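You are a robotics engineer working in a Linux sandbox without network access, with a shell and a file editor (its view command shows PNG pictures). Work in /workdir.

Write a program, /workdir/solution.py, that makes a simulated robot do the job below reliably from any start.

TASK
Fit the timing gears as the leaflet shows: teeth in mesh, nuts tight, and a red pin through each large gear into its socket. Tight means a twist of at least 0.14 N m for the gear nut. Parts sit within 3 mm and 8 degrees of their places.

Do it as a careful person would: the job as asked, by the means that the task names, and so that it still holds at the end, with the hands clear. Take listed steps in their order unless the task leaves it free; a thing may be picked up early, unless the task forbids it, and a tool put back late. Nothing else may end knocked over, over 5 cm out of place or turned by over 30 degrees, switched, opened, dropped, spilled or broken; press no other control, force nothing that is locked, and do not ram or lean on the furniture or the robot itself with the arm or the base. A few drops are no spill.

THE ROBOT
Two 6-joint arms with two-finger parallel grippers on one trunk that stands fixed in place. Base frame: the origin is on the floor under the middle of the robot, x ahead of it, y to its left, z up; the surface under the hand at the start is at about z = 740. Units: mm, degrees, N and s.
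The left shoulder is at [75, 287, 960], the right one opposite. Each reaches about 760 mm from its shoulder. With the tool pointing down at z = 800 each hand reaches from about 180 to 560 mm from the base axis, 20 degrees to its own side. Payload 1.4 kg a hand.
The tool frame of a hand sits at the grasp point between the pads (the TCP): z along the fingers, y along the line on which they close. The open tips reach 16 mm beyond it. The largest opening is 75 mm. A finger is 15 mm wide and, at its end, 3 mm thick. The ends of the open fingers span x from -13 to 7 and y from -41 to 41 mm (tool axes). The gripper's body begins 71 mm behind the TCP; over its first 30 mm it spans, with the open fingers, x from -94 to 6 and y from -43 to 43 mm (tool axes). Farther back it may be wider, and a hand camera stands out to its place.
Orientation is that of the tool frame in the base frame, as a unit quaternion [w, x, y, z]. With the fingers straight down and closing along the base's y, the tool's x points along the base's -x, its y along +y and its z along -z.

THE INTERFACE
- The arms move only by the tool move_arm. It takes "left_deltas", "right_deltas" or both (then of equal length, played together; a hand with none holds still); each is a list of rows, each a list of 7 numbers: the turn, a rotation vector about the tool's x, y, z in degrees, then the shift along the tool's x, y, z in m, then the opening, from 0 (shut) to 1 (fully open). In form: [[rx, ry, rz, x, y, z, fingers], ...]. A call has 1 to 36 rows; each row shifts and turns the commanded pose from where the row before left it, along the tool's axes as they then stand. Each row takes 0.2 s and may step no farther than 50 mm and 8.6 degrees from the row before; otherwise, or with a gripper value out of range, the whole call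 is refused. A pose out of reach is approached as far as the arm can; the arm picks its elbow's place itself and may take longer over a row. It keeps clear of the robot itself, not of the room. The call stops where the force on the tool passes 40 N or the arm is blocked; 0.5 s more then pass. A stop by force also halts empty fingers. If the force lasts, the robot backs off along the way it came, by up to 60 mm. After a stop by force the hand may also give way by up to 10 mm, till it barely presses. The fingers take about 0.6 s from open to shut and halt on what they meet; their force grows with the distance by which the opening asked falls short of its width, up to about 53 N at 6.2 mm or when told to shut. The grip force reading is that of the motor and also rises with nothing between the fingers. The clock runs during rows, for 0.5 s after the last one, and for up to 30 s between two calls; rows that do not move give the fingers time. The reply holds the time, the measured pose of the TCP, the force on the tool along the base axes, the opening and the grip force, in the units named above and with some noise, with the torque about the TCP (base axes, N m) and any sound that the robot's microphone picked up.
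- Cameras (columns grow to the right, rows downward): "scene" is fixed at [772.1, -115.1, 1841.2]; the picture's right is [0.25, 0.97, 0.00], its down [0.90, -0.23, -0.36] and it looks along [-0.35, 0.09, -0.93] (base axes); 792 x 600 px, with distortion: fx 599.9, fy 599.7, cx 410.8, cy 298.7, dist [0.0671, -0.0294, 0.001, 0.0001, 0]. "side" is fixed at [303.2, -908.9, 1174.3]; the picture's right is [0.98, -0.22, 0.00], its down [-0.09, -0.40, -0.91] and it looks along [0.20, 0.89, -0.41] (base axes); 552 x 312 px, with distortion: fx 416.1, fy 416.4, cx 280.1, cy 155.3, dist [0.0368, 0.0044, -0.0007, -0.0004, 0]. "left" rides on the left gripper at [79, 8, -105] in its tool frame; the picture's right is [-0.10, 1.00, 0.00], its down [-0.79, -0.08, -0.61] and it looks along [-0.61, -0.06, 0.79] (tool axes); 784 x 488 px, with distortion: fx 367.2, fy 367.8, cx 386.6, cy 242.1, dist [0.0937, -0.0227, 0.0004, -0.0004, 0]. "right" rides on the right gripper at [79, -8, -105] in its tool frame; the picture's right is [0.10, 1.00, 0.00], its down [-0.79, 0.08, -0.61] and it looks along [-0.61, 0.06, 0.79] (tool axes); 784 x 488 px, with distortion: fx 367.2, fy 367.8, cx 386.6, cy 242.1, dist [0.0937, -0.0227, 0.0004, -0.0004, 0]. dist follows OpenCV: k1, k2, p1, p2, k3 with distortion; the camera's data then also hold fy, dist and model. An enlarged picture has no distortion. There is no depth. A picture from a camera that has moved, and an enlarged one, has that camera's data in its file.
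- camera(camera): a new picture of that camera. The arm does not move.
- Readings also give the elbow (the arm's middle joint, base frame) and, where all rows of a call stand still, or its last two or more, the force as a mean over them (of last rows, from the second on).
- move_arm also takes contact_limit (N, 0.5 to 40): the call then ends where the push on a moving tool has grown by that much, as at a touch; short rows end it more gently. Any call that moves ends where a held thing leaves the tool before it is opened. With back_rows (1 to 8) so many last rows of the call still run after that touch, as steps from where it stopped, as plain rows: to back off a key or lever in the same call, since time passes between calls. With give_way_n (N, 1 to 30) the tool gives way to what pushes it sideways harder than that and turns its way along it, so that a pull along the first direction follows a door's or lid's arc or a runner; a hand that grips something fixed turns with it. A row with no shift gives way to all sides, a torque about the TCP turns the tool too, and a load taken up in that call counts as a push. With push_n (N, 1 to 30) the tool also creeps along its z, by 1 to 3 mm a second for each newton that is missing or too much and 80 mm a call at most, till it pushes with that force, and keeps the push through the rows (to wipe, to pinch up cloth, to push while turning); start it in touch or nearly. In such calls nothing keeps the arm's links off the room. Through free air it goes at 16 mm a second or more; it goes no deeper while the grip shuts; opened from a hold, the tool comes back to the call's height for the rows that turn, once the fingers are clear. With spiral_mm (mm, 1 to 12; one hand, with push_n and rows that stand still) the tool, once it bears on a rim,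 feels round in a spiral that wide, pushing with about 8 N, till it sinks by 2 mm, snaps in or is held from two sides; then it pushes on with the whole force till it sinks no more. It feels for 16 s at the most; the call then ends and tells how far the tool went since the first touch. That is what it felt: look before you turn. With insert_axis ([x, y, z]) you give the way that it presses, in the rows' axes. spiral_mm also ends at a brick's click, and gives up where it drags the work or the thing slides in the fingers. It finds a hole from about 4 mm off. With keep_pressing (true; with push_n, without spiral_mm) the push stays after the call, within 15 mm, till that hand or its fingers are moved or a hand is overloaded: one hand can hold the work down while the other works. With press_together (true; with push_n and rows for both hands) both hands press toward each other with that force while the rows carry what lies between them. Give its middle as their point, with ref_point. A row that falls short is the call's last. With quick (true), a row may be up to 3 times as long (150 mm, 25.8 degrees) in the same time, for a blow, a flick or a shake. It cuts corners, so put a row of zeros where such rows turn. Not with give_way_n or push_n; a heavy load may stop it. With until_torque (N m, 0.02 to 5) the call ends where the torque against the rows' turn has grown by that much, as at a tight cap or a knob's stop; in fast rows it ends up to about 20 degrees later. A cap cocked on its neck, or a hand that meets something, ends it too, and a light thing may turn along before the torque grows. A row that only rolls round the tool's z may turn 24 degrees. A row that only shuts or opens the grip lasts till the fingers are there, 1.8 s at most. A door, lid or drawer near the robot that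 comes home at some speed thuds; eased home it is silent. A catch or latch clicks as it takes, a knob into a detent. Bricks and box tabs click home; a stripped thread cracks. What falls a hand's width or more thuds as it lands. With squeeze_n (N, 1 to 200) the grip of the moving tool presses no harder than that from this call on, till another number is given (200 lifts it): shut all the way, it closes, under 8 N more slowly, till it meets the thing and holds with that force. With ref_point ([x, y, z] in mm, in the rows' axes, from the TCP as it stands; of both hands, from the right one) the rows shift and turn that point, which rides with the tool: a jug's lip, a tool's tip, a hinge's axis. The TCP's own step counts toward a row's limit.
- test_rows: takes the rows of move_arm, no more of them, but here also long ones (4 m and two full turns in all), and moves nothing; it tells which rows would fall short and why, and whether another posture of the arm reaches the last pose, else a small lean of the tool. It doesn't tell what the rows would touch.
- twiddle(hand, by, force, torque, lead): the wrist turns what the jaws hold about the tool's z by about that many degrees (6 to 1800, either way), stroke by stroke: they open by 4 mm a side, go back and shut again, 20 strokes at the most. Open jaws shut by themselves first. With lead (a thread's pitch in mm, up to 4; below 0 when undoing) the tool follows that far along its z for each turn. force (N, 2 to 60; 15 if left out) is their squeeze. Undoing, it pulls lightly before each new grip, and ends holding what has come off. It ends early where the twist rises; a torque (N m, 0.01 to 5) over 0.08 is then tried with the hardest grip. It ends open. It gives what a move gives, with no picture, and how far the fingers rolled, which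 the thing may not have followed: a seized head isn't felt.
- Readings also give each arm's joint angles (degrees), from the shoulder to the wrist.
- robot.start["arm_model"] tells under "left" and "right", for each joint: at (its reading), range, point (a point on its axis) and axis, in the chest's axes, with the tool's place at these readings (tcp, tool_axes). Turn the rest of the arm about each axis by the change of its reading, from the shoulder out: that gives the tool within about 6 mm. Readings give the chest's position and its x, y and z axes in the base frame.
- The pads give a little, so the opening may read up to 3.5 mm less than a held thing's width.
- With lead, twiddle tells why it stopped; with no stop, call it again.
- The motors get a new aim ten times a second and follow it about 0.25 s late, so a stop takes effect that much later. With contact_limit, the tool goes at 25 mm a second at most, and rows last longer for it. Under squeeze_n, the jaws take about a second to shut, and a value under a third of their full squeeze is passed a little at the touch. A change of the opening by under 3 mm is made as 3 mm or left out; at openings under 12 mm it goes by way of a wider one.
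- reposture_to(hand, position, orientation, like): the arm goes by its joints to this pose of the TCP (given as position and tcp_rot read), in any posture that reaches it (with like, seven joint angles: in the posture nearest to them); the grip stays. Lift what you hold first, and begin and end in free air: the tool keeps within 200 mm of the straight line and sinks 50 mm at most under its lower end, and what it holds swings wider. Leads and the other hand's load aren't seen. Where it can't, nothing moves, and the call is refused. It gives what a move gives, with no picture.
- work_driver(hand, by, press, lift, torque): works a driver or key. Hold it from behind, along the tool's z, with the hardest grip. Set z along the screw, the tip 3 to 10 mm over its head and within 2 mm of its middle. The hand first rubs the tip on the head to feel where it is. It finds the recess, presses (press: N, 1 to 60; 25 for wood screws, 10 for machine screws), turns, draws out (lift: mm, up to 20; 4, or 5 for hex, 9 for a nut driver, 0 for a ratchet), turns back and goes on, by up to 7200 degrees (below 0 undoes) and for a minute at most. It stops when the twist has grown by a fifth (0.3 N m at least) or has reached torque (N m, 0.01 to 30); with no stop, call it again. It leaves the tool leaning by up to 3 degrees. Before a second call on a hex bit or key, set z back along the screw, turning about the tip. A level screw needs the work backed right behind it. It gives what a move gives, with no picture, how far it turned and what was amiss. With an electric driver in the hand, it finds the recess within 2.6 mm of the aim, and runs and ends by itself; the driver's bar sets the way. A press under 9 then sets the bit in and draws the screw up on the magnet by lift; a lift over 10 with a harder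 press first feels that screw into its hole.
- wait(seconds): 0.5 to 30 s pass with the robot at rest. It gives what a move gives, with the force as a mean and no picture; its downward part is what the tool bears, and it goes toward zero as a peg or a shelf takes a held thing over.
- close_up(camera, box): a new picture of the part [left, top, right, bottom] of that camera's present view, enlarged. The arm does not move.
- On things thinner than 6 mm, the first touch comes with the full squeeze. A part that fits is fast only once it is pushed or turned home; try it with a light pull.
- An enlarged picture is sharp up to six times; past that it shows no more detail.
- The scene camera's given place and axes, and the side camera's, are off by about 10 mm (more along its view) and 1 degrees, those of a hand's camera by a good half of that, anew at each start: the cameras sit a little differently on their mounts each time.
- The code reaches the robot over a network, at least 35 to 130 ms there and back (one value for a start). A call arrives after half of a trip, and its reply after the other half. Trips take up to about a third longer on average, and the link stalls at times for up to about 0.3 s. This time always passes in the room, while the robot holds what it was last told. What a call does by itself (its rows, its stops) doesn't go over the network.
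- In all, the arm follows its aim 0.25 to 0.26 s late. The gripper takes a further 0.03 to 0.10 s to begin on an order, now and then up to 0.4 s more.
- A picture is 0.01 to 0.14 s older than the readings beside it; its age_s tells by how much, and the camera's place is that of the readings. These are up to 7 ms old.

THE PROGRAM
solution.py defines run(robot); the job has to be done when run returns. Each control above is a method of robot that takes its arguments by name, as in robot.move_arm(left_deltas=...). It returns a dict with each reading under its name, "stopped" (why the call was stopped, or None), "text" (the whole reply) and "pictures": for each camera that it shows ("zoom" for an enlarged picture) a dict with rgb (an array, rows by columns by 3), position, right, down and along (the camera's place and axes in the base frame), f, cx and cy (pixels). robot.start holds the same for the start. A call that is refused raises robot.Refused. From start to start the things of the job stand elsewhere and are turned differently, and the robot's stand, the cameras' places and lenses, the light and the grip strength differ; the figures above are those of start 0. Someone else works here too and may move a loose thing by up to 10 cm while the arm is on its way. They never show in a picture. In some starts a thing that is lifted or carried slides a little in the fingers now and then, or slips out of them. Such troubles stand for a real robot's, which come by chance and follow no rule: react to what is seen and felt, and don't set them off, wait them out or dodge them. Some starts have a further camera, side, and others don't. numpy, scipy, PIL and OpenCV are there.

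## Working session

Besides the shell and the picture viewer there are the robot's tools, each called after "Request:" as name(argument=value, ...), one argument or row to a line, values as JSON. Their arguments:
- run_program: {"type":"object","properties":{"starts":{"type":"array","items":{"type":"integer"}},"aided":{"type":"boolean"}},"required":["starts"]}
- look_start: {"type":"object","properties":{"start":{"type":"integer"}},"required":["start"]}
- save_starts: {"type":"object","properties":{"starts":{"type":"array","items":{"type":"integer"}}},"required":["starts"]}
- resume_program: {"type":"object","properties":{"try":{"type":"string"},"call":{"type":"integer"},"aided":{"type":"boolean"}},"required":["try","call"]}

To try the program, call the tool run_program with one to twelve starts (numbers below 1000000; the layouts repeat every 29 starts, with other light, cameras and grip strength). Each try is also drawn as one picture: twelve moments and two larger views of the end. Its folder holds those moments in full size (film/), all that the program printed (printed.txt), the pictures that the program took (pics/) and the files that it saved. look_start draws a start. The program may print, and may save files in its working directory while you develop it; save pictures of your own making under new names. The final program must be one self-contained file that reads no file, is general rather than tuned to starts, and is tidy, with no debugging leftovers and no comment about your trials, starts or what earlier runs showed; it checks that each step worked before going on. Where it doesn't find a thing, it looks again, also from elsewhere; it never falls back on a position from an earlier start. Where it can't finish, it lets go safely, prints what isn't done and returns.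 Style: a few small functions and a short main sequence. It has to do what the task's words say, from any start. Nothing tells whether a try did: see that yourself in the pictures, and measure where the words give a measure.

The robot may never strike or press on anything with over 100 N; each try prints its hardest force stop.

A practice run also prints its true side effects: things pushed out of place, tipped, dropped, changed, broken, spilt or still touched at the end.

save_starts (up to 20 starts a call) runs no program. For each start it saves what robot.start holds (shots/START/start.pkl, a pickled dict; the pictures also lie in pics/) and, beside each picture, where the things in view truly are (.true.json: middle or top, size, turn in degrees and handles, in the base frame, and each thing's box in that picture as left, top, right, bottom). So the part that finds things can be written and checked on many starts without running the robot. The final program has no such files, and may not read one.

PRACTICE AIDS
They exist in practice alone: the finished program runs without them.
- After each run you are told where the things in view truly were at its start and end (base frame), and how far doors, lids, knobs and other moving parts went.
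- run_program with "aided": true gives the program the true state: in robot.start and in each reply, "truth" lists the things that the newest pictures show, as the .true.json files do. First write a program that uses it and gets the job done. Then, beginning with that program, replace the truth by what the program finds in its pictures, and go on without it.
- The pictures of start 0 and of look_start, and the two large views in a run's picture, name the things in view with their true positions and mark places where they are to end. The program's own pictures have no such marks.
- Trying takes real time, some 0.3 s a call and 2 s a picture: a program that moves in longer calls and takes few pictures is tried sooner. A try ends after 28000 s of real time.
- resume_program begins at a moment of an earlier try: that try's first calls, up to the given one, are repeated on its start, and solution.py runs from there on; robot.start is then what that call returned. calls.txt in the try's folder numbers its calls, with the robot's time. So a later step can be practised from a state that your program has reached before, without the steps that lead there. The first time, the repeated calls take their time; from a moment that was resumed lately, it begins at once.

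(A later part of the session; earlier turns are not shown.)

```bash
cd /workdir && cat dev/rec.py dev/x2.py dev/m2.py
```

```text
import pickle, time
LOG = []
class Rec:
    def __init__(s, robot): s.r = robot; s.start = robot.start; s.Refused = robot.Refused; s.tag = ''; s.n = 0
    def __getattr__(s, name):
        if name.startswith('__') or name == 'r': raise AttributeError(name)
        f = getattr(s.r, name)
        def g(**k):
            t = time.time(); r = f(**k); s.n += 1; s.last = r
            LOG.append((name, s.tag, k, {**r, 'pictures': {n: {a: b for a, b in p.items() if a != 'rgb'} for n, p in r.get('pictures', {}).items()}}, time.time() - t)); return r
        return g
    def __getstate__(s): return {}
def dump(robot):
    pickle.dump((robot.start, LOG), open('log.pkl', 'wb'))
np.set_printoptions(suppress=True, precision=2, linewidth=200)
def say(robot, *a): print('[%d t%.0f]' % (robot.n, next((l[3]['t'] for l in LOG[::-1] if 't' in l[3]), 0)), *a)
import os
_fit = View.fit; _cnt = {}
def _fit_drawn(view, shape, M, spread, screen=None):
    out = _fit(view, shape, M, spread, screen)
    if os.path.basename(os.path.dirname(os.getcwd())) == 'runs':
        os.makedirs('ov', exist_ok=True); n = len(LOG); _cnt[n] = _cnt.get(n, 0) + 1
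        im = ((view.rgb / 255.) ** 0.7 * 255).astype(np.uint8); im[view.covered > 0, 2] //= 2
        P, nr = view.outline(shape, out[1], screen)
        if len(P):
            uv = view.pixels(apply(out[1], P)); g, c = view.nearest_edges(uv, nr, 2)
            for u, ok in zip(uv, (abs(g) < 0.9) & (c > 0.5)): cv2.circle(im, tuple(int(a) for a in np.round(u * 16)), 18, (0, 255, 0) if ok else (255, 0, 255), -1, cv2.LINE_AA, 4)
        cv2.putText(im, '%d %.2f' % (n, out[0]), (5, 25), 0, 0.8, (255, 255, 0), 2); cv2.imwrite('ov/%04d_%d.jpg' % (n, _cnt[n]), im[..., ::-1])
    return out
View.fit = _fit_drawn


import os
PARK = np.array([-70., -25, 100, 70, 90, 0])
def travel(arm, T, opening=None):
    if opening is not None: arm.opening = opening
    goal = arm.readings_for(T); path = arm.sweep(arm.q, goal); z0, z1 = arm.chain(arm.q)[0][2, 3], arm.chain(goal)[0][2, 3]
    for k, q in enumerate(path):
        P = arm.chain(q)[0]; path[k] = np.clip(arm.solve(shift(max(0, min(z0, z1) - P[2, 3]) * Z) @ P), *LIMITS)
    arm.follow(path)
def park(arm): arm.opening = 75; arm.follow(arm.sweep(arm.q, PARK))
def aim(arm, point, yaw, pitch, dist):
    R = tool_turn(yaw, pitch); E = arm.eye()
    d = R @ (E[:3, :3] @ np.array([0, -0.27, 1])); d /= norm(d)
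    return pose(R, np.asarray(point) - dist * d - R @ E[:3, 3])
def calibrate(robot, arm, case):
    for w in (75, 30):
        if w != 75: arm.grip(w)
        v = arm.look(apply(arm.tool(), 5 * Z), 45); v.covered[:] = 0
        s, _ = arm.locate(v, finger_outline(arm.width), np.eye(4), [0.1] * 3 + [0.05] * 3, eye=arm.eye); say(robot, 'fingers', s, arm.x[MOUNT])
    c = case[:3, 3] + 20 * Z; az = bearing(c - arm.root)
    for dy, pitch, dist in [(35, 15, 260), (-35, 15, 260), (0, 30, 240), (0, 5, 220)]:
        for pitch in range(pitch, 45, 5):
            T = aim(arm, c, az + dy, pitch, dist)
            if strain(arm, T) < np.inf: break
        travel(arm, T, 75)
        before = arm.tool()
        v = arm.look(c, 150); s, _ = arm.locate(v, CASE, case, [0.1] * 3 + [0.03] * 3)
        say(robot, 'case', round(s, 2), T[:3, 3], 'err', before[:3, 3] - T[:3, 3], 'innov', twist(inv(before) @ arm.tool()), 'droop', arm.droop)
    say(robot, arm.x)
class B: pass
def columns(b, skip=None):
    c = [(*apply(b.case, [*at, 0])[:2], r, t) for at in STUDS.values() for r, t in ((5, 62), (9, 42), (60 if at[1] else 38, 18))]
    return c + [k for p in b.parts if p is not skip for k in p.columns()]
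def assembly(b):
    S = Shape().include(CASE, np.zeros(3))
    for p in b.parts:
        if p.fitted: S.include(p.kind.round_edges, p.seat)
    return S
def plan(b, part, seat, turn=None, arms=None):
    best = (np.inf,); kind = part.kind; cols = columns(b, part); goal = apply(b.case, seat) + 5 * Z * (part.name == 'washer'); base = part.T[:3, 3]
    for arm in arms or b.arms:
        h0, h1 = hand_points(arm, kind.width + 14), hand_points(arm, kind.width + 6)
        for pitch in range(0, 57, 4):
            ys = bearing(base - arm.root) + YAWS
            if part.name == 'nut': ys = np.unique((ys + wrap(bearing(part.T[:3, 0]) - ys, 60)).round(3))
            picks = [(awkwardness(arm, grasp_pose(kind, base, y, pitch), CARRY, h0, cols), y) for y in ys]
            put = lambda y: awkwardness(arm, grasp_pose(kind, goal, y, pitch), CARRY + 10 - goal[2], h1, cols)
            if min(picks)[0] == np.inf: continue
            if turn is None: c, y1 = min((put(y), y) for y in bearing(goal - arm.root) + YAWS); opts = [(c + min(picks)[0], min(picks)[1], y1)]
            else: opts = [(c + put(y + turn), y, y + turn) for c, y in picks if c < np.inf]
            c, y0, y1 = min(opts); c += (pitch / 20) ** 2
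            if c < best[0]: best = (c, arm, pitch, y0, y1)
    say(b.robot, 'plan', part.name, best[0], best[1].name, best[2:]); return best[1:]
def see_part(b, arm, part, sigma, turns=None):
    kind, T = part.kind, part.T
    v = arm.look(apply(T, Z * kind.height / 2), max(kind.radius, kind.height / 2) + 15)
    cols = np.array([(x, y, -1, r, 0, t) for x, y, r, t in columns(b, part) if np.hypot(x - T[0, 3], y - T[1, 3]) > 3 or r < 6])
    eye = arm.pose()[:3, 3]
    s, F = arm.locate(v, kind.shape, T, np.r_[sigma[:5], sigma[5] if kind.period else 0.01], turns or (0,), lambda P: hidden(apply(T, P), eye, cols)); say(b.robot, 'part', part.name, round(s, 2), twist(inv(b.case) @ F), 'was', twist(inv(b.case) @ T)); part.T = F; return s
def in_hand(b, arm, kind, v=None, sig=(2, 1, 2, 1, 2, 1)):
    H = arm.H; v = v or arm.look(apply(arm.tool() @ H, Z * kind.height / 2), max(kind.radius, kind.height / 2) + 12)
    s, F = arm.locate(v, kind.shape, H, np.r_[sig[:5], sig[5] if kind.period else 0.01], eye=arm.eye); arm.H = F; return 'hand %.2f %s' % (s, twist(inv(H) @ F))
def pick(b, arm, part, yaw, pitch):
    robot, kind = b.robot, part.kind
    for o in b.arms:
        if o is not arm and abs(o.q - PARK).max() > 5: park(o)
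    G = lambda: grasp_pose(kind, part.T[:3, 3], yaw, pitch)
    travel(arm, shift((CARRY - kind.pinch - part.T[2, 3]) * Z) @ G(), kind.width + 14)
    see_part(b, arm, part, [4, 4, 0.2, 0.1, 0.1, 3])
    arm.go(shift((kind.height - kind.pinch + 8) * Z) @ G())
    see_part(b, arm, part, [2, 2, 0.2, 0.1, 0.1, 1])
    arm.go(G(), 8); say(robot, 'down', arm.tool()[:3, 3] - G()[:3, 3]); arm.settle(G(), 1.2)
    arm.grip(0, 4); say(robot, 'gripped', arm.width, robot.last[arm.name + '_finger_force'], arm.tool()[:3, 3] - G()[:3, 3], arm.force)
    arm.H = inv(arm.tool()) @ part.T; arm.load = kind.weight; d0 = arm.droop.copy()
    goal = shift((CARRY - part.T[2, 3]) * Z) @ arm.tool(); arm.go(goal); say(robot, 'lifted', arm.tool()[:3, 3] - goal[:3, 3], arm.force)
    say(robot, in_hand(b, arm, kind), 'world', twist(arm.tool() @ arm.H))
def see_case(b, arm, kind, at):
    v = arm.look(apply(b.case, [*at, 45]), 70); txt = ''
    if kind:
        txt = in_hand(b, arm, kind, v, (0.5, 0.5, 0.5, 0.5, 0.5, 0.5))
        for r, top in kind.bulk:
            v.cover(apply(inv(arm.eye()) @ arm.H, np.vstack([polar(r, np.arange(0, 360, 15), z) for z in (0, top)])))
    before = arm.tool(); s, _ = arm.locate(v, assembly(b), b.case, [0.1] * 3 + [0.03] * 3)
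    say(b.robot, txt, 'case', round(s, 2), 'innov', arm.tool()[:3, 3] - before[:3, 3], 'part', where(b, arm, at))
def where(b, arm, at):
    T = inv(b.case @ shift([*at, 0])) @ arm.tool() @ arm.H; return np.r_[T[:3, 3], np.degrees(T[:2, 2]), bearing(T[:3, 0])]
def tool_yaw(arm): return bearing(arm.tool()[:3, 1]) - 90
def lower(b, arm, kind, at, yaw, heights):
    def W(z): return b.case @ upright([*at, z], yaw) @ inv(arm.H)
    for z, tol in heights:
        if tol == 9: travel(arm, W(z)); see_case(b, arm, kind, at); continue
        if tol:
            arm.go(W(z), 8); see_case(b, arm, kind, at); arm.settle(W(z), tol)
        else:
            arm.follow(arm.line(arm.tool(), W(z), 3), free=False)
        say(b.robot, 'z', z, 'part', where(b, arm, at), 'F', arm.force, b.robot.last.get('stopped'))
def press(b, arm, load, at):
    arm.load = load; arm.follow([arm.q], free=False, rest=1); say(b.robot, 'press', load, where(b, arm, at), arm.force)
def release(b, arm, part, seat):
    part.T = arm.tool() @ arm.H; arm.load = 0; arm.follow([arm.q], free=False)
    arm.grip(part.kind.width + 6); arm.go(shift((CARRY + 18 - arm.tool()[2, 3]) * Z) @ arm.tool())
    part.T = b.case @ upright(seat, bearing(part.T[:3, 0])); part.seat = np.array(seat)
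    see_case(b, arm, None, seat[:2]); see_part(b, arm, part, [0.3, 0.3, 2, 0.3, 0.3, 1]); part.fitted = True
def mesh_yaw(name, other, other_yaw):
    a = bearing(np.subtract(STUDS[name], STUDS[other]))
    return a + 180 - (0.5 - (a - other_yaw) * TEETH[other] / 360) * 360 / TEETH[name]
def get(b, name, k=0): return [p for p in b.parts if p.name == name][k]
def fit(b, part, at, z, yaw=None, period=None, heights=None):
    seat = (*at, z); y = bearing(part.T[:3, 0])
    arm, pitch, y0, y1 = plan(b, part, seat, None if period or yaw is None else yaw - y)
    pick(b, arm, part, y0, pitch)
    y = bearing((arm.tool() @ arm.H)[:3, 0]) + y1 - tool_yaw(arm)
    yaw = y if yaw is None else y + wrap(yaw - y, period or 360)
    lower(b, arm, part.kind, at, yaw, heights or [(CARRY + 5, 9), (66, 1.5), (46, 1.0), (32, 0), (14, 0)])
    return arm, seat, yaw
def regrip(b, arm, part, yaw, pitch):
    kind = part.kind; G = lambda: grasp_pose(kind, part.T[:3, 3], yaw, pitch)
    travel(arm, shift((CARRY + 5 - kind.pinch - part.T[2, 3]) * Z) @ G(), kind.width + 10)
    see_case(b, arm, None, (0, 0)); see_part(b, arm, part, [0.5, 0.5, 3, 1, 1, 2])
    arm.go(G(), 8); arm.settle(G(), 1.5); arm.grip(0, 4); arm.H = inv(arm.tool()) @ part.T
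def save(b, name):
    pickle.dump(dict(n=b.robot.n + b.n0, case=b.case, arms=[{k: v for k, v in a.__dict__.items() if k not in ('robot', 'whole')} for a in b.arms], parts=[{k: v for k, v in p.__dict__.items() if k != 'kind'} for p in b.parts], start=b.start), open('state_%s.pkl' % name, 'wb'))
    print('SAVED', name, b.robot.n + b.n0)
def setup(robot, state=None):
    b = B(); b.robot = robot; b.n0 = 0
    if state:
        S = pickle.load(open(state, 'rb')); robot.start = S['start']; b.n0 = S['n']
    b.start = robot.start
    b.arms = [Arm(robot, 'left'), Arm(robot, 'right')]
    if state:
        for a, d in zip(b.arms, S["arms"]): a.__dict__.update(d); a.droop = a.droop[:3] * (len(a.droop) == 3)
        b.parts = [Part(d['name'], d['T']) for d in S['parts']]; b.case = S['case']
        for p, d in zip(b.parts, S['parts']): p.__dict__.update(d)
        return b
    b.parts = []
    for t in robot.start['truth']:
        n = t['name'].split(); n = n[0] if n[1] == 'gear' else n[1]
        if n == 'case': b.case = shift([t['centre'][0] + 4.9, t['centre'][1] - 1.9, 0])
        else: b.parts.append(Part(n, upright([*t['centre'][:2], t['foot_top_z'][0] - 740], t['yaw'] + (30 if n == 'nut' else 0))))
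    return b
def gears(b):
    L, R = b.arms
    park(L); calibrate(b.robot, R, b.case); park(R); calibrate(b.robot, L, b.case)
    for name, stud in [('bush', 'idler'), ('cam', 'cam'), ('idler', 'idler'), ('pump', 'pump'), ('crank', 'crank')]:
        p = get(b, name); yaw = period = None; Y_ = lambda n: bearing(get(b, n).T[:3, 0])
        if name == 'cam': yaw = 66.3
        if name == 'idler': yaw, period = mesh_yaw(name, 'cam', Y_('cam')), p.kind.period
        if name == 'crank': yaw, period = mesh_yaw(name, 'idler', Y_('idler')), p.kind.period
        if name == 'pump': yaw = -72.7 + wrap(mesh_yaw(name, 'idler', Y_('idler')) + 72.7, p.kind.period)
        print('=====', name, yaw)
        arm, seat, yaw = fit(b, p, STUDS[stud], BOSS, yaw, period)
        press(b, arm, -2, seat[:2]); see_case(b, arm, p.kind, seat[:2]); release(b, arm, p, seat)
    save(b, 'gears')
def washers(b):
    for k, stud in enumerate(['cam', 'idler', 'pump', 'crank']):
        p = get(b, 'washer', k); print('===== washer', stud)
        arm, seat, yaw = fit(b, p, STUDS[stud], SHOULDER, heights=[(CARRY + 5, 9), (66, 1.0), (48, 0)])
        see_case(b, arm, p.kind, seat[:2]); release(b, arm, p, seat)
    save(b, 'washers')
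def run(robot):
    robot = Rec(robot); t0 = time.time()
    try:
        L, R = Arm(robot, 'left'), Arm(robot, 'right'); S = Camera(robot, 'scene')
        robot.tag = 'park'; park(L); park(R)
        robot.tag = 'whole'; robot.camera(camera='scene')
        robot.tag = 'tile'
        for x in (340, 640):
            for y in (-480, -160, 160, 480): S.look(np.array([x, y, 0.]), 200)
        arm = R; rng = np.random.default_rng(1)
        T0 = grasp_pose(KINDS['nut'], np.array([480, -40, 150.]), 30, 25); q0 = arm.solve(T0)
        def raw(path, rest=0, **o):
            rows = sum((arm.order_to(q) for q in path), []) + arm.rest(rest)
            robot.tag = (tag, [q.tolist() for q in path]); arm.send(rows, path, **o)
        tag = 'come'; raw(arm.sweep(arm.q, q0))
        for k in range(6):
            d = rng.normal(size=3); d *= 12 / norm(d); q1 = arm.solve(shift(d) @ T0)
            tag = 'abrupt'; raw([q1, q1, q1, q0]); tag = 'rest'; raw([q0, q0])
            tag = 'eased'; raw([q1, q1, q1] + [q0 + (q1 - q0) * f for f in (0.5, 0.25, 0.1, 0.03, 0)]); tag = 'rest'; raw([q0, q0])
        A = lambda ys: [arm.solve(grasp_pose(KINDS['nut'], np.array([480, -40, 150.]), y, 25)) for y in ys]
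        for k in range(2):
            for a, c in ((30, 90), (90, -30), (-30, 30)):
                n = int(abs(c - a) / 7.5) if k == 0 else int(abs(c - a) / 6)
                f = np.linspace(0, 1, n + 1)[1:]; f = f if k == 0 else 1 - (1 - f) * np.minimum(1, (1 - f) * 2 + 0.2)
                tag = 'arc%d' % k; raw(A(a + (c - a) * f)); tag = 'rest'; raw(A([c, c]))
        print('real', t0, time.time() - t0)
    finally:
        dump(robot)
```

```bash
cd /workdir; cat dev/m1.py; for f in lib.py top.py top2.py t2.py t3.py lay.py replay.py mos.py; do echo "--- $f"; cat tools/$f; done; ls runs runs/016_start0 shots/0; cat shots/0/pics/000_scene.true.json | head -c 3500
```

```text
def run(robot):
    robot = Rec(robot)
    try:
        b = setup(robot, '/workdir/runs/015_start0/state_nut4.pkl'); L, R = b.arms; p = get(b, 'nut', 1); at = (0, 0); arm = R; kind = p.kind
        C = apply(b.case, [*at, 0]); z = 46.3; pitch = 24; arm.order = arm.chain(arm.q)[0]
        def arc(y0, y1, step):
            n = int(abs(y1 - y0) / step) + 1
            return [arm.readings_for(grasp_pose(kind, C + Z * z, y, pitch)) for y in np.linspace(y0, y1, n + 1)[1:]]
        for tq in (0.3, 0.45, 0.6):
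            y = wrap(tool_yaw(arm)); arm.follow(arc(y, y, 1)); arm.grip(0)
            done = arm.follow(arc(y, y - 40, 2), free=False, until_torque=tq)
            say(robot, 'turn', tq, done, 'yaw', round(y, 1), round(tool_yaw(arm), 1), arm.force, arm.torque, arm.width, robot.last['stopped'], [l for l in robot.last['text'].split('\n') if 'sound' in l or 'hear' in l])
            arm.grip(31); p.T = upright(C + z * Z, tool_yaw(arm) + 60); see_part(b, arm, p, [0.2, 0.2, 2, 0.3, 0.3, 5])
        p.fitted = True; p.seat = np.array([0, 0, 46.]); arm.go(shift(60 * Z) @ arm.tool())
        p = get(b, 'pin', 1); gear = get(b, 'pump'); at = tuple(apply(inv(b.case) @ gear.T, [27, 0, 0])[:2]); print(at, SOCKETS['pump'])
        arm, seat, yaw = fit(b, p, SOCKETS['pump'], 3.6, heights=[(CARRY + 5, 9), (50, 1.5), (33, 1.0)]); kind = p.kind; at = SOCKETS['pump']
        see_case(b, arm, kind, at); save(b, 'pin')
        arm.send(arm.rest(3), push_n=8, spiral_mm=4, insert_axis=[float(v) for v in -arm.order[2, :3]]); print(robot.last['text'].split('\n')[-4:])
        see_case(b, arm, kind, at); save(b, 'pin2')
    finally:
        dump(robot)
--- lib.py
import sys,glob,pickle,json,os,time
from PIL import Image
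sys.path[:0]=['/workdir/tools']
from mos import mosaic
from lay import truth
def source(upto='z'):
    return ''.join(open(f).read() for f in sorted(glob.glob('/workdir/src/*.py')) if os.path.basename(f)[0]<=upto)
open('/tmp/src_all.py','w').write(source(os.environ.get('UPTO','z')))
exec(compile(open('/tmp/src_all.py').read(),'/tmp/src_all.py','exec'))
np.set_printoptions(suppress=True,linewidth=200,precision=2)
def load(run): return pickle.load(open(f'/workdir/runs/{run}/log.pkl','rb'))
def undist(p):
    K=np.array([[p['f'],0,p['cx']],[0,p['fy'],p['cy']],[0,0,1]]); K2=K.copy(); K2[1,1]=p['f']
    return {**p,'rgb':cv2.undistort(p['rgb'],K,np.array(p['dist']),None,K2)}
def draw(view,uv,col=(0,255,0),k=2,im=None,gam=0.7):
    if im is None: im=cv2.resize(((view.rgb/255.)**gam*255).astype(np.uint8),None,fx=k,fy=k,interpolation=cv2.INTER_CUBIC)
    for u in uv: cv2.circle(im,tuple(int(round(a)) for a in ((u+0.5)*k-0.5)*16),16,col,-1,cv2.LINE_AA,4)
    return im
def overlay(view,shape,M,**k):
    P,n=view.outline(shape,M); return draw(view,view.pixels(apply(M,P)),**k)
def sheet(ims,cols,w,out='/workdir/pics/a.png'):
    ims=[cv2.resize(i,(w,int(i.shape[0]*w/i.shape[1])),interpolation=cv2.INTER_AREA) for i in ims]; h=max(i.shape[0] for i in ims)
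    W=np.zeros((h*((len(ims)+cols-1)//cols),w*cols,3),np.uint8)
    for k,i in enumerate(ims): W[k//cols*h:k//cols*h+i.shape[0],k%cols*w:k%cols*w+w]=i
    Image.fromarray(W).save(out)
--- top.py
from lib import *
from replay import Replay
def views(run):
    R=Replay(run); return R,[View(R.picture(k)) for k,l in enumerate(R.log) if l[0]=='close_up' and l[2]['camera']=='scene']
def top(vs,eye,cell=0.8,z=14):
    xs,ys=np.arange(170,830,cell),np.arange(-680,680,cell); P=np.stack(np.broadcast_arrays(xs[:,None],ys,z),-1).astype(np.float32)
    out=np.zeros(P.shape,np.uint8); best=np.full(P.shape[:2],1.0)
    for v in vs:
        uv=v.pixels(apply(inv(eye),P)).astype(np.float32); d=abs(2*uv/v.size-1).max(-1)
        im=cv2.remap(v.rgb,uv,None,cv2.INTER_LINEAR); m=d<best; out[m]=im[m]; best[m]=d[m]
    return out
if __name__=='__main__':
    ims=[]
    for run in sys.argv[1:]:
        R,vs=views(run); t=time.time(); ims.append(top(vs,vs[0].given)); print(time.time()-t,[round(1200/v.f,2) for v in vs],vs[0].size)
        print([t for l in R.log for t in l[3].get('truth',[]) if t['name'] in('leaflet',) or 'box' in t['name']][:1], {t['name'] for l in R.log for t in l[3].get('truth',[])})
    sheet(ims,2,1000)
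--- top2.py
from top import *
class Top(View):
    def __init__(s,rgb): s.rgb=rgb; s.cache={}
    def matches(s,shape,level,turns,shrink=1):
        cell=0.8*shrink; keep=abs(shape.points[:,2]-level)<1.0; half=int(norm(shape.points[keep,:2],axis=1).max()/cell)+2; g=s.grain(shrink); sc=[]
        for turn in turns:
            P,T=shape.points[keep]@rot(Z,-turn),shape.tangents[keep]@rot(Z,-turn)
            K=np.zeros((2*half+1,2*half+1,2),np.float32)
            np.add.at(K,tuple(np.round(P[:,:2]/cell).astype(int).T+half),np.c_[T[:,0]**2-T[:,1]**2,-2*T[:,0]*T[:,1]]/len(P))
            sc.append(sum(cv2.filter2D(g[...,c],-1,K[...,c]) for c in (0,1)))
        best=np.max(sc,0); pk=np.argwhere((best==cv2.dilate(best,np.ones((half,half))))&(best>0.15))
        out=[(best[i,j],170+(i+.5)*cell-.4,-680+(j+.5)*cell-.4,turns[np.argmax([a[i,j] for a in sc])]) for i,j in pk]
        return sorted(out,reverse=True)
if __name__=='__main__':
  ims=[]
  for run in sys.argv[1:]:
    R,vs=views(run); T=Top(top(vs,vs[0].given)); t=time.time(); print(run)
    f=lambda m,n:' '.join('%.2f(%d,%d,%d)'%k for k in m[:n])
    print('  case',f(T.matches(CASE,16.6,np.arange(-180,180,4),3),3),round(time.time()-t,1))
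    for name,level,n,k in (('cam',11,5,4),('idler',11,5,3),('crank',11,5,3),('nut',12.65,4,9),('washer',3.9,1,7),('bush',24,1,5)):
        K=KINDS[name]; print('  ',name,f(T.matches(K.shape,level,np.arange(n)*K.period/n),k),round(time.time()-t,1))
    sm=cv2.resize(T.rgb,None,fx=.2,fy=.2,interpolation=cv2.INTER_AREA).astype(float)+6; c=np.log(sm[...,1:2]/sm[...,::2]); c0=np.median(c[40:130,60:280].reshape(-1,2),0); print(c0)
    d=norm(c-c0,axis=2); ims.append(cv2.applyColorMap(np.clip(d*500,0,255).astype(np.uint8),cv2.COLORMAP_TURBO)[...,::-1])
  sheet(ims,2,800)
--- t2.py
from lib import *
from replay import *
import replay
for run in ('012_start0','013_start0','017_start0'):
    R=Replay(run); 
    data=[]
    def patch(G,R_):
        f=G['View'].fit
        def g(view,shape,M,spread,screen=None):
            r=f(view,shape,M,spread,screen)
            if len(shape.points)>900 and len(shape.rings)>20: data.append((R_.k-1,view.covered.copy(),shape,M,spread,r))
            return r
        G['View'].fit=g
    replay.replay(run,patch=patch)
    for k,cov,shape,M,spread,r in data[::2]:
        v=View(R.picture(k)); v.covered=cov
        S=Shape().include(CASE,np.zeros(3)); S.rings=shape.rings
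        s,F,I=v.fit(S,M,spread); n=len(v.outline(S,F)[0])
        c=np.array([0,0,55.]); print(run,k,'old %.2f new %.2f'%(r[0],s),n,apply(inv(r[1])@F,c)-c, np.sqrt(np.diag(inv(I+1e-6*np.eye(6)))))
--- t3.py
from top2 import *
for run in sys.argv[1:]:
    R,vs=views(run); rgb=top(vs,vs[0].given); T=Top(rgb)
    c=np.log((lambda a:a[...,1:2]/a[...,::2])(cv2.blur(rgb,(3,3)).astype(float)+6)); seen=rgb.any(2)
    g=c[seen][::50]; o=np.argsort(g.sum(1)); c0=g[o[int(.55*len(o)):int(.8*len(o))]].mean(0); c=c-c0
    def ring(x,y,r):
        P=polar(r,np.arange(0,360,15))[:,:2]+[x-170,y+680]; i,j=(P/0.8).round().astype(int).T; return np.median(c[i,j],0)
    m=lambda n,l,k:T.matches(KINDS[n].shape,l,np.arange(k)*KINDS[n].period/k)
    cs=T.matches(CASE,16.6,np.arange(-8,9,4),3)[0]; w=m('washer',3.9,1)
    red=cv2.blur(-c[...,0],(11,11)); i,j=np.unravel_index((red*seen).argmax(),red.shape)
    print(run,'c0',c0,'case',ring(cs[1],cs[2],35),'nut',ring(*m('nut',12.65,4)[0][1:3],7),'bush',ring(*m('bush',24,1)[0][1:3],11),'washer',ring(*w[0][1:3],10),'blue',ring(cs[1]+87,cs[2]-352,3),'red',c[i,j],'pump',ring(*m('cam',11,5)[1][1:3],30))
--- lay.py
import json,glob,pickle,numpy as np
def truth(i):
    T={}
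    for f in glob.glob(f'/workdir/shots/{i}/pics/*.true.json'):
        for t in json.load(open(f))['things']:
            T[(t['name'],tuple(t['centre']))]=t
    return list(T.values())
if __name__=='__main__':
  for i in range(29):
    s=pickle.load(open(f'/workdir/shots/{i}/start.pkl','rb'))
    T=truth(i)
    print(i,'n',len(T),list(s['pictures']),'L',s['left_position'],'R',s['right_position'],'chest',s['chest position'], 'scene',s['pictures']['scene']['position'],s['pictures']['scene']['f'],s['pictures']['scene']['rgb'].shape,s['pictures']['left']['rgb'].shape,s['pictures']['left']['f'])
    T.sort(key=lambda t:t['name'])
    print('    ',' '.join(f"{t['name'].split()[0 if t['name'].endswith('gear') else 1]}({t['centre'][0]:.0f},{t['centre'][1]:.0f}"+(f",z{t['centre'][2]:.0f},yaw{t['yaw']:.0f},{t['size']})" if 'case' in t['name'] else (f",z{t['centre'][2]:.0f})" if 'pin' in t['name'] else ')')) for t in T))
--- replay.py
import sys,glob,pickle,os,copy,io,contextlib
import numpy as np
from PIL import Image
class End(BaseException): pass
class Replay:
    class Refused(Exception): pass
    def __init__(s,run):
        s.start,s.log=pickle.load(open(f'/workdir/runs/{run}/log.pkl','rb')); s.k=0
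        n=sum(l[0]=='close_up' for l in s.log); files=sorted(glob.glob(f'/workdir/runs/{run}/pics/*_zoom.png'),key=lambda f:int(os.path.basename(f).split('_')[0]))[-n:] if n else []
        s.files=dict(zip([k for k,l in enumerate(s.log) if l[0]=='close_up'],files))
    def picture(s,k): return {**s.log[k][3]['pictures']['zoom'],'rgb':np.array(Image.open(s.files[k]).convert('RGB'))}
    def __getattr__(s,name):
        def g(**kw):
            if s.k>=len(s.log) or s.log[s.k][0]!=name: raise End(s.k)
            r=dict(s.log[s.k][3])
            if name=='close_up': r['pictures']={'zoom':s.picture(s.k)}
            s.k+=1; return r
        return g
def replay(run,src=None,patch=None,quiet=True):
    G={'__name__':'sol'}; f=src or f'/workdir/runs/{run}/solution.py'; exec(compile(open(f).read(),f,'exec'),G)
    os.makedirs('/tmp/rp',exist_ok=True); os.chdir('/tmp/rp'); R=Replay(run); G['dump']=lambda r:None
    if patch: patch(G,R)
    with contextlib.redirect_stdout(io.StringIO() if quiet else sys.stdout):
        try: G['run'](R)
        except End as e: print('END',e,file=sys.stderr)
        except Exception as e:
            if not quiet: raise
            print('EXC',repr(e),file=sys.stderr)
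    return G,R
def fits(run):
    out=[]
    def patch(G,R):
        f=G['View'].fit
        def g(view,shape,M,spread,screen=None):
            r=f(view,shape,M,spread,screen); name=next((k for k,v in G['KINDS'].items() if v.shape is shape),'other')
            keep=None
            out.append(dict(run=run,k=R.k-1,name=name,score=r[0],M=r[1],M0=M,spread=spread,covered=np.packbits(view.covered),screen=screen is not None)); return r
        G['View'].fit=g
    replay(run,patch=patch); pickle.dump(out,open(f'/workdir/runs/{run}/fits.pkl','wb')); return out
if __name__=='__main__':
    for r in sys.argv[1:]: print(r,len(fits(r)))
--- mos.py
import sys
from PIL import Image, ImageDraw
def mosaic(files,out,cols=3,w=600):
    ims=[Image.open(f).convert('RGB') for f in files]
    ims=[i.resize((w,int(i.height*w/i.width)),Image.LANCZOS) for i in ims]
    h=max(i.height for i in ims)
    rows=(len(ims)+cols-1)//cols
    W=Image.new('RGB',(w*cols,h*rows))
    for k,(i,f) in enumerate(zip(ims,files)):
        ImageDraw.Draw(i).text((3,3),'/'.join(f.split('/')[-2:]),fill=(255,255,0))
        W.paste(i,((k%cols)*w,(k//cols)*h))
    W.save(out)
if __name__=='__main__':
    mosaic(sys.argv[4:],sys.argv[1],int(sys.argv[2]),int(sys.argv[3]))
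runs:
003_start0
004_start0
005_start0
006_start0
007_start0
008_start0
009_start0
010_start0
011_start0
012_start0
013_start0
014_start0
015_start0
016_start0
016_start1
016_start2
016_start3
016_start4
016_start5
017_start0

runs/016_start0:
calls.txt
film
film.png
log.pkl
pics
printed.txt
solution.py

shots/0:
pics
start.pkl
{"time_s": 0.0, "things": [{"name": "idler bush", "centre": [323.0, 100.0, 752.0], "size": [24.0, 24.0, 24.0], "yaw": 169.0, "tilt": 0, "foot_top_z": [740.0, 764.0], "box": [443, 278, 456, 294]}, {"name": "idler gear", "centre": [454.0, 524.0, 752.0], "size": [75.0, 75.0, 24.0], "yaw": 163.0, "tilt": 0, "foot_top_z": [740.0, 764.0], "box": [654, 278, 695, 315]}, {"name": "gear washer", "centre": [465.0, -166.0, 754.0], "size": [28.0, 28.0, 4.0], "yaw": -90.0, "tilt": 0, "foot_top_z": [752.0, 756.0], "box": [327, 380, 341, 394]}, {"name": "crank gear", "centre": [344.0, 425.0, 752.0], "size": [48.0, 47.0, 24.0], "yaw": -1.0, "tilt": 0, "foot_top_z": [740.0, 764.0], "box": [593, 249, 618, 272]}, {"name": "gear washer", "centre": [465.0, -222.0, 754.0], "size": [28.0, 28.0, 4.0], "yaw": -90.0, "tilt": 0, "foot_top_z": [752.0, 756.0], "box": [296, 387, 312, 402]}, {"name": "cam gear", "centre": [501.0, 278.0, 752.0], "size": [90.0, 90.0, 24.0], "yaw": 61.0, "tilt": 0, "foot_top_z": [740.0, 764.0], "box": [540, 325, 589, 372]}, {"name": "gear washer", "centre": [465.0, -278.0, 754.0], "size": [28.0, 28.0, 4.0], "yaw": -90.0, "tilt": 0, "foot_top_z": [752.0, 756.0], "box": [266, 395, 282, 410]}, {"name": "pump gear", "centre": [591.0, -187.0, 752.0], "size": [90.0, 90.0, 24.0], "yaw": -115.0, "tilt": 0, "foot_top_z": [740.0, 764.0], "box": [311, 432, 363, 485]}, {"name": "gear washer", "centre": [465.0, -334.0, 754.0], "size": [28.0, 28.0, 4.0], "yaw":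 -90.0, "tilt": 0, "foot_top_z": [752.0, 756.0], "box": [236, 402, 252, 418]}, {"name": "timing pin", "centre": [699.0, -402.0, 766.0], "size": [14.0, 14.0, 52.0], "yaw": -101.0, "tilt": 0, "foot_top_z": [740.0, 792.0], "box": [212, 553, 227, 563]}, {"name": "timing pin", "centre": [396.0, -121.0, 766.0], "size": [14.0, 14.0, 52.0], "yaw": 157.0, "tilt": 0, "foot_top_z": [740.0, 792.0], "box": [344, 337, 353, 351]}, {"name": "gear nut", "centre": [359.0, -167.0, 746.0], "size": [21.0, 21.0, 13.0], "yaw": 82.0, "tilt": 0, "foot_top_z": [740.0, 753.0], "box": [318, 331, 328, 342]}, {"name": "gear nut", "centre": [407.0, -268.0, 746.0], "size": [21.0, 21.0, 13.0], "yaw": 20.0, "tilt": 0, "foot_top_z": [740.0, 753.0], "box": [270, 367, 281, 379]}, {"name": "gear nut", "centre": [703.0, -186.0, 746.0], "size": [21.0, 21.0, 13.0], "yaw": 102.0, "tilt": 0, "foot_top_z": [740.0, 753.0], "box": [346, 517, 358, 530]}, {"name": "gear nut", "centre": [425.0, -386.0, 746.0], "size": [21.0, 21.0, 13.0], "yaw": 141.0, "tilt": 0, "foot_top_z": [740.0, 753.0], "box": [207, 392, 220, 404]}, {"name": "timing case", "centre": [475.0, 52.0, 771.0], "size": [282.0, 200.0, 62.0], "yaw": -90.0, "tilt": 0, "foot_top_z": [740.0, 802.0], "box": [380, 316, 525, 428]}]}
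```

View /workdir/start0/pics/000_scene.png

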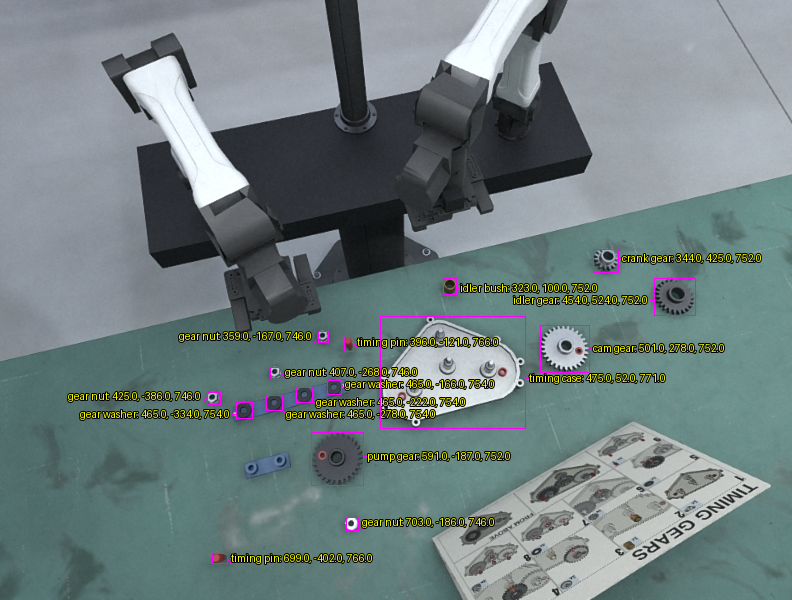

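```bash
cd /workdir/tools && python3 top.py 016_start1 016_start2 016_start4 016_start5 | cut -c1-300; python3 lay.py | grep -v '^[0-9]' | cut -c1-420 | head -29 | sed 's/timing//g'
```

```text
0.9652087688446045 [0.65, 0.69, 0.78, 0.97, 0.62, 0.66, 0.75, 0.93] [792 600]
[] {'idler bush', 'cam gear', 'gear washer', 'gear nut', 'pump gear', 'timing case', 'crank gear', 'idler gear', 'timing pin'}
0.8738803863525391 [0.7, 0.69, 0.74, 0.83, 0.72, 0.71, 0.75, 0.86] [792 600]
[] {'idler bush', 'cam gear', 'gear washer', 'gear nut', 'pump gear', 'timing case', 'crank gear', 'idler gear', 'timing pin'}
0.8967397212982178 [0.54, 0.54, 0.56, 0.61, 0.51, 0.52, 0.54, 0.59] [792 600]
[] {'idler bush', 'cam gear', 'gear washer', 'gear nut', 'pump gear', 'timing case', 'crank gear', 'idler gear', 'timing pin'}
0.8542830944061279 [0.7, 0.69, 0.73, 0.82, 0.76, 0.75, 0.8, 0.9] [792 600]
[] {'idler bush', 'cam gear', 'gear washer', 'gear nut', 'pump gear', 'timing case', 'crank gear', 'idler gear', 'timing pin'}
     cam(501,278) crank(344,425) nut(359,-167) nut(407,-268) nut(703,-186) nut(425,-386) washer(465,-166) washer(465,-222) washer(465,-278) washer(465,-334) bush(323,100) idler(454,524) pump(591,-187) case(475,52,z771,yaw-90,[282.0, 200.0, 62.0]) pin(699,-402,z766) pin(396,-121,z766)
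     cam(673,274) crank(376,67) nut(585,-216) nut(704,-321) nut(378,-180) nut(422,-453) washer(515,-216) washer(515,-272) washer(515,-328) washer(515,-382) bush(390,215) idler(546,249) pump(759,-464) case(525,2,z771,yaw-90,[282.0, 200.0, 62.0]) pin(400,-354,z766) pin(386,-314,z766)
     cam(333,-166) crank(664,114) nut(667,-63) nut(449,-461) nut(404,-338) nut(359,-321) washer(515,-316) washer(515,-372) washer(515,-428) washer(515,-484) bush(434,249) idler(496,170) pump(750,-401) case(525,-98,z771,yaw-90,[282.0, 200.0, 62.0]) pin(649,-565,z766) pin(461,-315,z766)
     cam(485,131) crank(341,273) nut(334,-459) nut(324,-299) nut(277,-516) nut(486,-277) washer(415,-316) washer(415,-372) washer(415,-428) washer(415,-484) bush(319,77) idler(569,343) pump(571,-358) case(425,-98,z771,yaw-90,[282.0, 200.0, 62.0]) pin(569,-170,z766) pin(698,-426,z766)
     cam(422,270) crank(697,355) nut(762,-149) nut(400,0) nut(413,-63) nut(721,-100) washer(565,-216) washer(565,-272) washer(565,-328) washer(565,-384) bush(387,170) idler(638,451) pump(671,-244) case(575,2,z771,yaw-90,[282.0, 200.0, 62.0]) pin(485,-300,z766) pin(420,-262,z766)
     cam(480,250) crank(286,84) nut(257,-141) nut(263,-428) nut(373,-456) nut(679,-340) washer(415,-266) washer(415,-322) washer(416,-365) washer(415,-434) bush(297,175) idler(314,366) pump(306,-296) case(425,-48,z771,yaw-90,[282.0, 200.0, 62.0]) pin(425,-536,z766) pin(564,-419,z766)
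     cam(562,266) crank(416,259) nut(501,-408) nut(693,-271) nut(301,-401) nut(321,-125) washer(415,-166) washer(413,-217) washer(415,-278) washer(415,-334) bush(294,290) idler(432,426) pump(297,-299) case(425,52,z771,yaw-90,[282.0, 200.0, 62.0]) pin(548,48,z766) pin(373,-220,z766)
     cam(391,105) crank(556,278) nut(483,-245) nut(473,-174) nut(424,-57) nut(459,-303) washer(566,-161) washer(565,-222) washer(565,-278) washer(565,-334) bush(695,452) idler(451,300) pump(691,-208) case(575,52,z771,yaw-90,[282.0, 200.0, 62.0]) pin(428,-137,z766) pin(732,-364,z766)
     cam(472,195) crank(310,267) nut(304,-1) nut(314,-231) nut(324,-307) nut(737,-452) washer(466,-312) washer(465,-372) washer(465,-428) washer(466,-476) bush(575,196) idler(334,129) pump(605,-365) case(475,-98,z771,yaw-90,[282.0, 200.0, 62.0]) pin(527,-527,z766) pin(344,-353,z766)
     cam(439,328) crank(311,-76) nut(311,-158) nut(341,-335) nut(527,-336) nut(421,-333) washer(465,-166) washer(466,-214) washer(465,-278) washer(465,-334) bush(288,29) idler(708,426) pump(589,-471) case(475,52,z771,yaw-90,[282.0, 200.0, 62.0]) pin(679,-342,z766) pin(355,-449,z766)
     cam(421,442) crank(497,568) nut(685,-46) nut(613,-139) nut(357,-38) nut(647,-94) washer(515,-116) washer(515,-172) washer(515,-228) washer(515,-284) bush(362,237) idler(648,311) pump(760,-204) case(525,102,z771,yaw-90,[282.0, 200.0, 62.0]) pin(515,-367,z766) pin(571,-112,z766)
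     cam(395,394) crank(602,121) nut(283,213) nut(288,-136) nut(271,119) nut(261,-273) washer(415,-116) washer(415,-174) washer(415,-228) washer(415,-284) bush(438,288) idler(604,517) pump(534,-163) case(425,102,z771,yaw-90,[282.0, 200.0, 62.0]) pin(577,-304,z766) pin(623,-111,z766)
     cam(545,180) crank(405,365) nut(306,-356) nut(295,-75) nut(281,-454) nut(605,-433) washer(415,-266) washer(416,-319) washer(415,-378) washer(416,-440) bush(280,111) idler(406,161) pump(545,-285) case(425,-48,z771,yaw-90,[282.0, 200.0, 62.0]) pin(460,-396,z766) pin(302,-294,z766)
     cam(378,400) crank(330,259) nut(293,-22) nut(269,55) nut(595,-336) nut(257,-70) washer(415,-159) washer(415,-222) washer(415,-278) washer(415,-334) bush(288,170) idler(565,350) pump(661,-232) case(425,52,z771,yaw-90,[282.0, 200.0, 62.0]) pin(640,-349,z766) pin(230,-327,z766)
     cam(306,-3) crank(352,245) nut(343,-118) nut(469,-572) nut(392,-387) nut(373,-510) washer(465,-316) washer(465,-372) washer(465,-428) washer(465,-484) bush(582,374) idler(553,143) pump(610,-348) case(475,-98,z771,yaw-90,[282.0, 200.0, 62.0]) pin(627,-465,z766) pin(408,-319,z766)
     cam(375,227) crank(569,422) nut(609,-229) nut(354,-216) nut(548,-499) nut(384,-286) washer(465,-216) washer(465,-268) washer(465,-328) washer(465,-384) bush(528,211) idler(631,315) pump(689,-275) pin(645,-61,z766) pin(360,-397,z766)
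     cam(566,162) crank(388,235) nut(676,-166) nut(377,-310) nut(632,-184) nut(394,-255) washer(465,-266) washer(465,-322) washer(465,-378) washer(465,-434) bush(470,180) idler(609,329) pump(310,-147) case(475,-48,z771,yaw-90,[282.0, 200.0, 62.0]) pin(603,-123,z766) pin(305,-401,z766)
     cam(414,314) crank(460,197) nut(340,-147) nut(437,-455) nut(427,-255) nut(708,-65) washer(515,-216) washer(515,-272) washer(515,-328) washer(515,-384) bush(657,220) idler(732,403) pump(681,-239) pin(589,-420,z766) pin(495,-462,z766)
     cam(551,311) crank(310,-49) nut(302,61) nut(602,-109) nut(407,-277) nut(330,-115) washer(467,-129) washer(465,-172) washer(465,-228) washer(464,-279) bush(665,463) idler(386,354) pump(761,-227) case(475,102,z771,yaw-90,[282.0, 200.0, 62.0]) pin(615,-9,z766) pin(537,-124,z766)
     cam(608,199) crank(358,63) nut(451,-329) nut(383,-63) nut(447,-380) nut(570,-305) washer(515,-266) washer(515,-322) washer(515,-378) washer(515,-436) bush(549,387) idler(480,165) pump(746,-368) case(525,-48,z771,yaw-90,[282.0, 200.0, 62.0]) pin(412,-452,z766) pin(665,-273,z766)
     cam(531,145) crank(311,98) nut(510,-302) nut(640,-170) nut(399,-605) nut(650,-416) washer(465,-316) washer(465,-372) washer(467,-416) washer(465,-484) bush(631,-13) idler(450,320) pump(618,-318) case(475,-98,z771,yaw-90,[282.0, 200.0, 62.0]) pin(520,-512,z766) pin(378,-352,z766)
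     cam(438,218) crank(624,375) nut(425,-191) nut(350,-253) nut(553,-458) nut(418,-367) washer(515,-216) washer(514,-280) washer(515,-328) washer(515,-374) bush(577,250) idler(515,400) pump(617,-240) pin(452,-243,z766) pin(440,-475,z766)
     cam(443,287) crank(338,213) nut(627,-192) nut(291,-38) nut(770,-282) nut(286,-463) washer(465,-216) washer(465,-272) washer(465,-328) washer(466,-382) bush(538,197) idler(408,477) pump(531,-516) case(475,2,z771,yaw-90,[282.0, 200.0, 62.0]) pin(361,-395,z766) pin(643,-486,z766)
     cam(655,179) crank(456,241) nut(614,-555) nut(463,-267) nut(519,-526) nut(391,-181) washer(515,-266) washer(515,-322) washer(515,-378) washer(515,-434) bush(454,162) idler(708,397) pump(611,-282) case(525,-48,z771,yaw-90,[282.0, 200.0, 62.0]) pin(333,-231,z766) pin(639,-343,z747)
     cam(680,225) crank(421,30) nut(408,-91) nut(460,-336) nut(714,-154) nut(521,-244) washer(565,-266) washer(565,-322) washer(565,-378) washer(565,-434) bush(569,364) idler(506,229) pump(693,-295) case(575,-48,z771,yaw-90,[282.0, 200.0, 62.0]) pin(432,-475,z766) pin(481,-218,z766)
     cam(505,388) crank(352,330) nut(626,-106) nut(607,-318) nut(324,-84) nut(257,-143) washer(415,-116) washer(415,-172) washer(415,-228) washer(415,-284) bush(282,383) idler(335,472) pump(497,-139) case(425,102,z771,yaw-90,[282.0, 200.0, 62.0]) pin(571,-6,z766) pin(456,-403,z766)
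     cam(206,115) crank(468,291) nut(246,-348) nut(607,-316) nut(277,-163) nut(514,-244) washer(365,-166) washer(365,-222) washer(365,-278) washer(364,-340) bush(327,294) idler(479,418) pump(221,-256) case(375,52,z771,yaw-90,[282.0, 200.0, 62.0]) pin(418,-300,z766) pin(430,-117,z766)
     cam(559,168) crank(426,244) nut(520,-419) nut(401,-552) nut(328,-176) nut(347,-235) washer(465,-266) washer(465,-322) washer(464,-378) washer(465,-434) bush(622,55) idler(553,355) pump(536,-568) pin(542,-483,z766) pin(658,-373,z766)
     cam(616,281) crank(359,178) nut(401,-417) nut(414,-313) nut(711,-151) nut(369,-143) washer(515,-166) washer(515,-222) washer(515,-278) washer(515,-334) bush(746,396) idler(544,455) pump(602,-177) case(525,52,z771,yaw-90,[282.0, 200.0, 62.0]) pin(615,-442,z766) pin(345,-211,z766)
```

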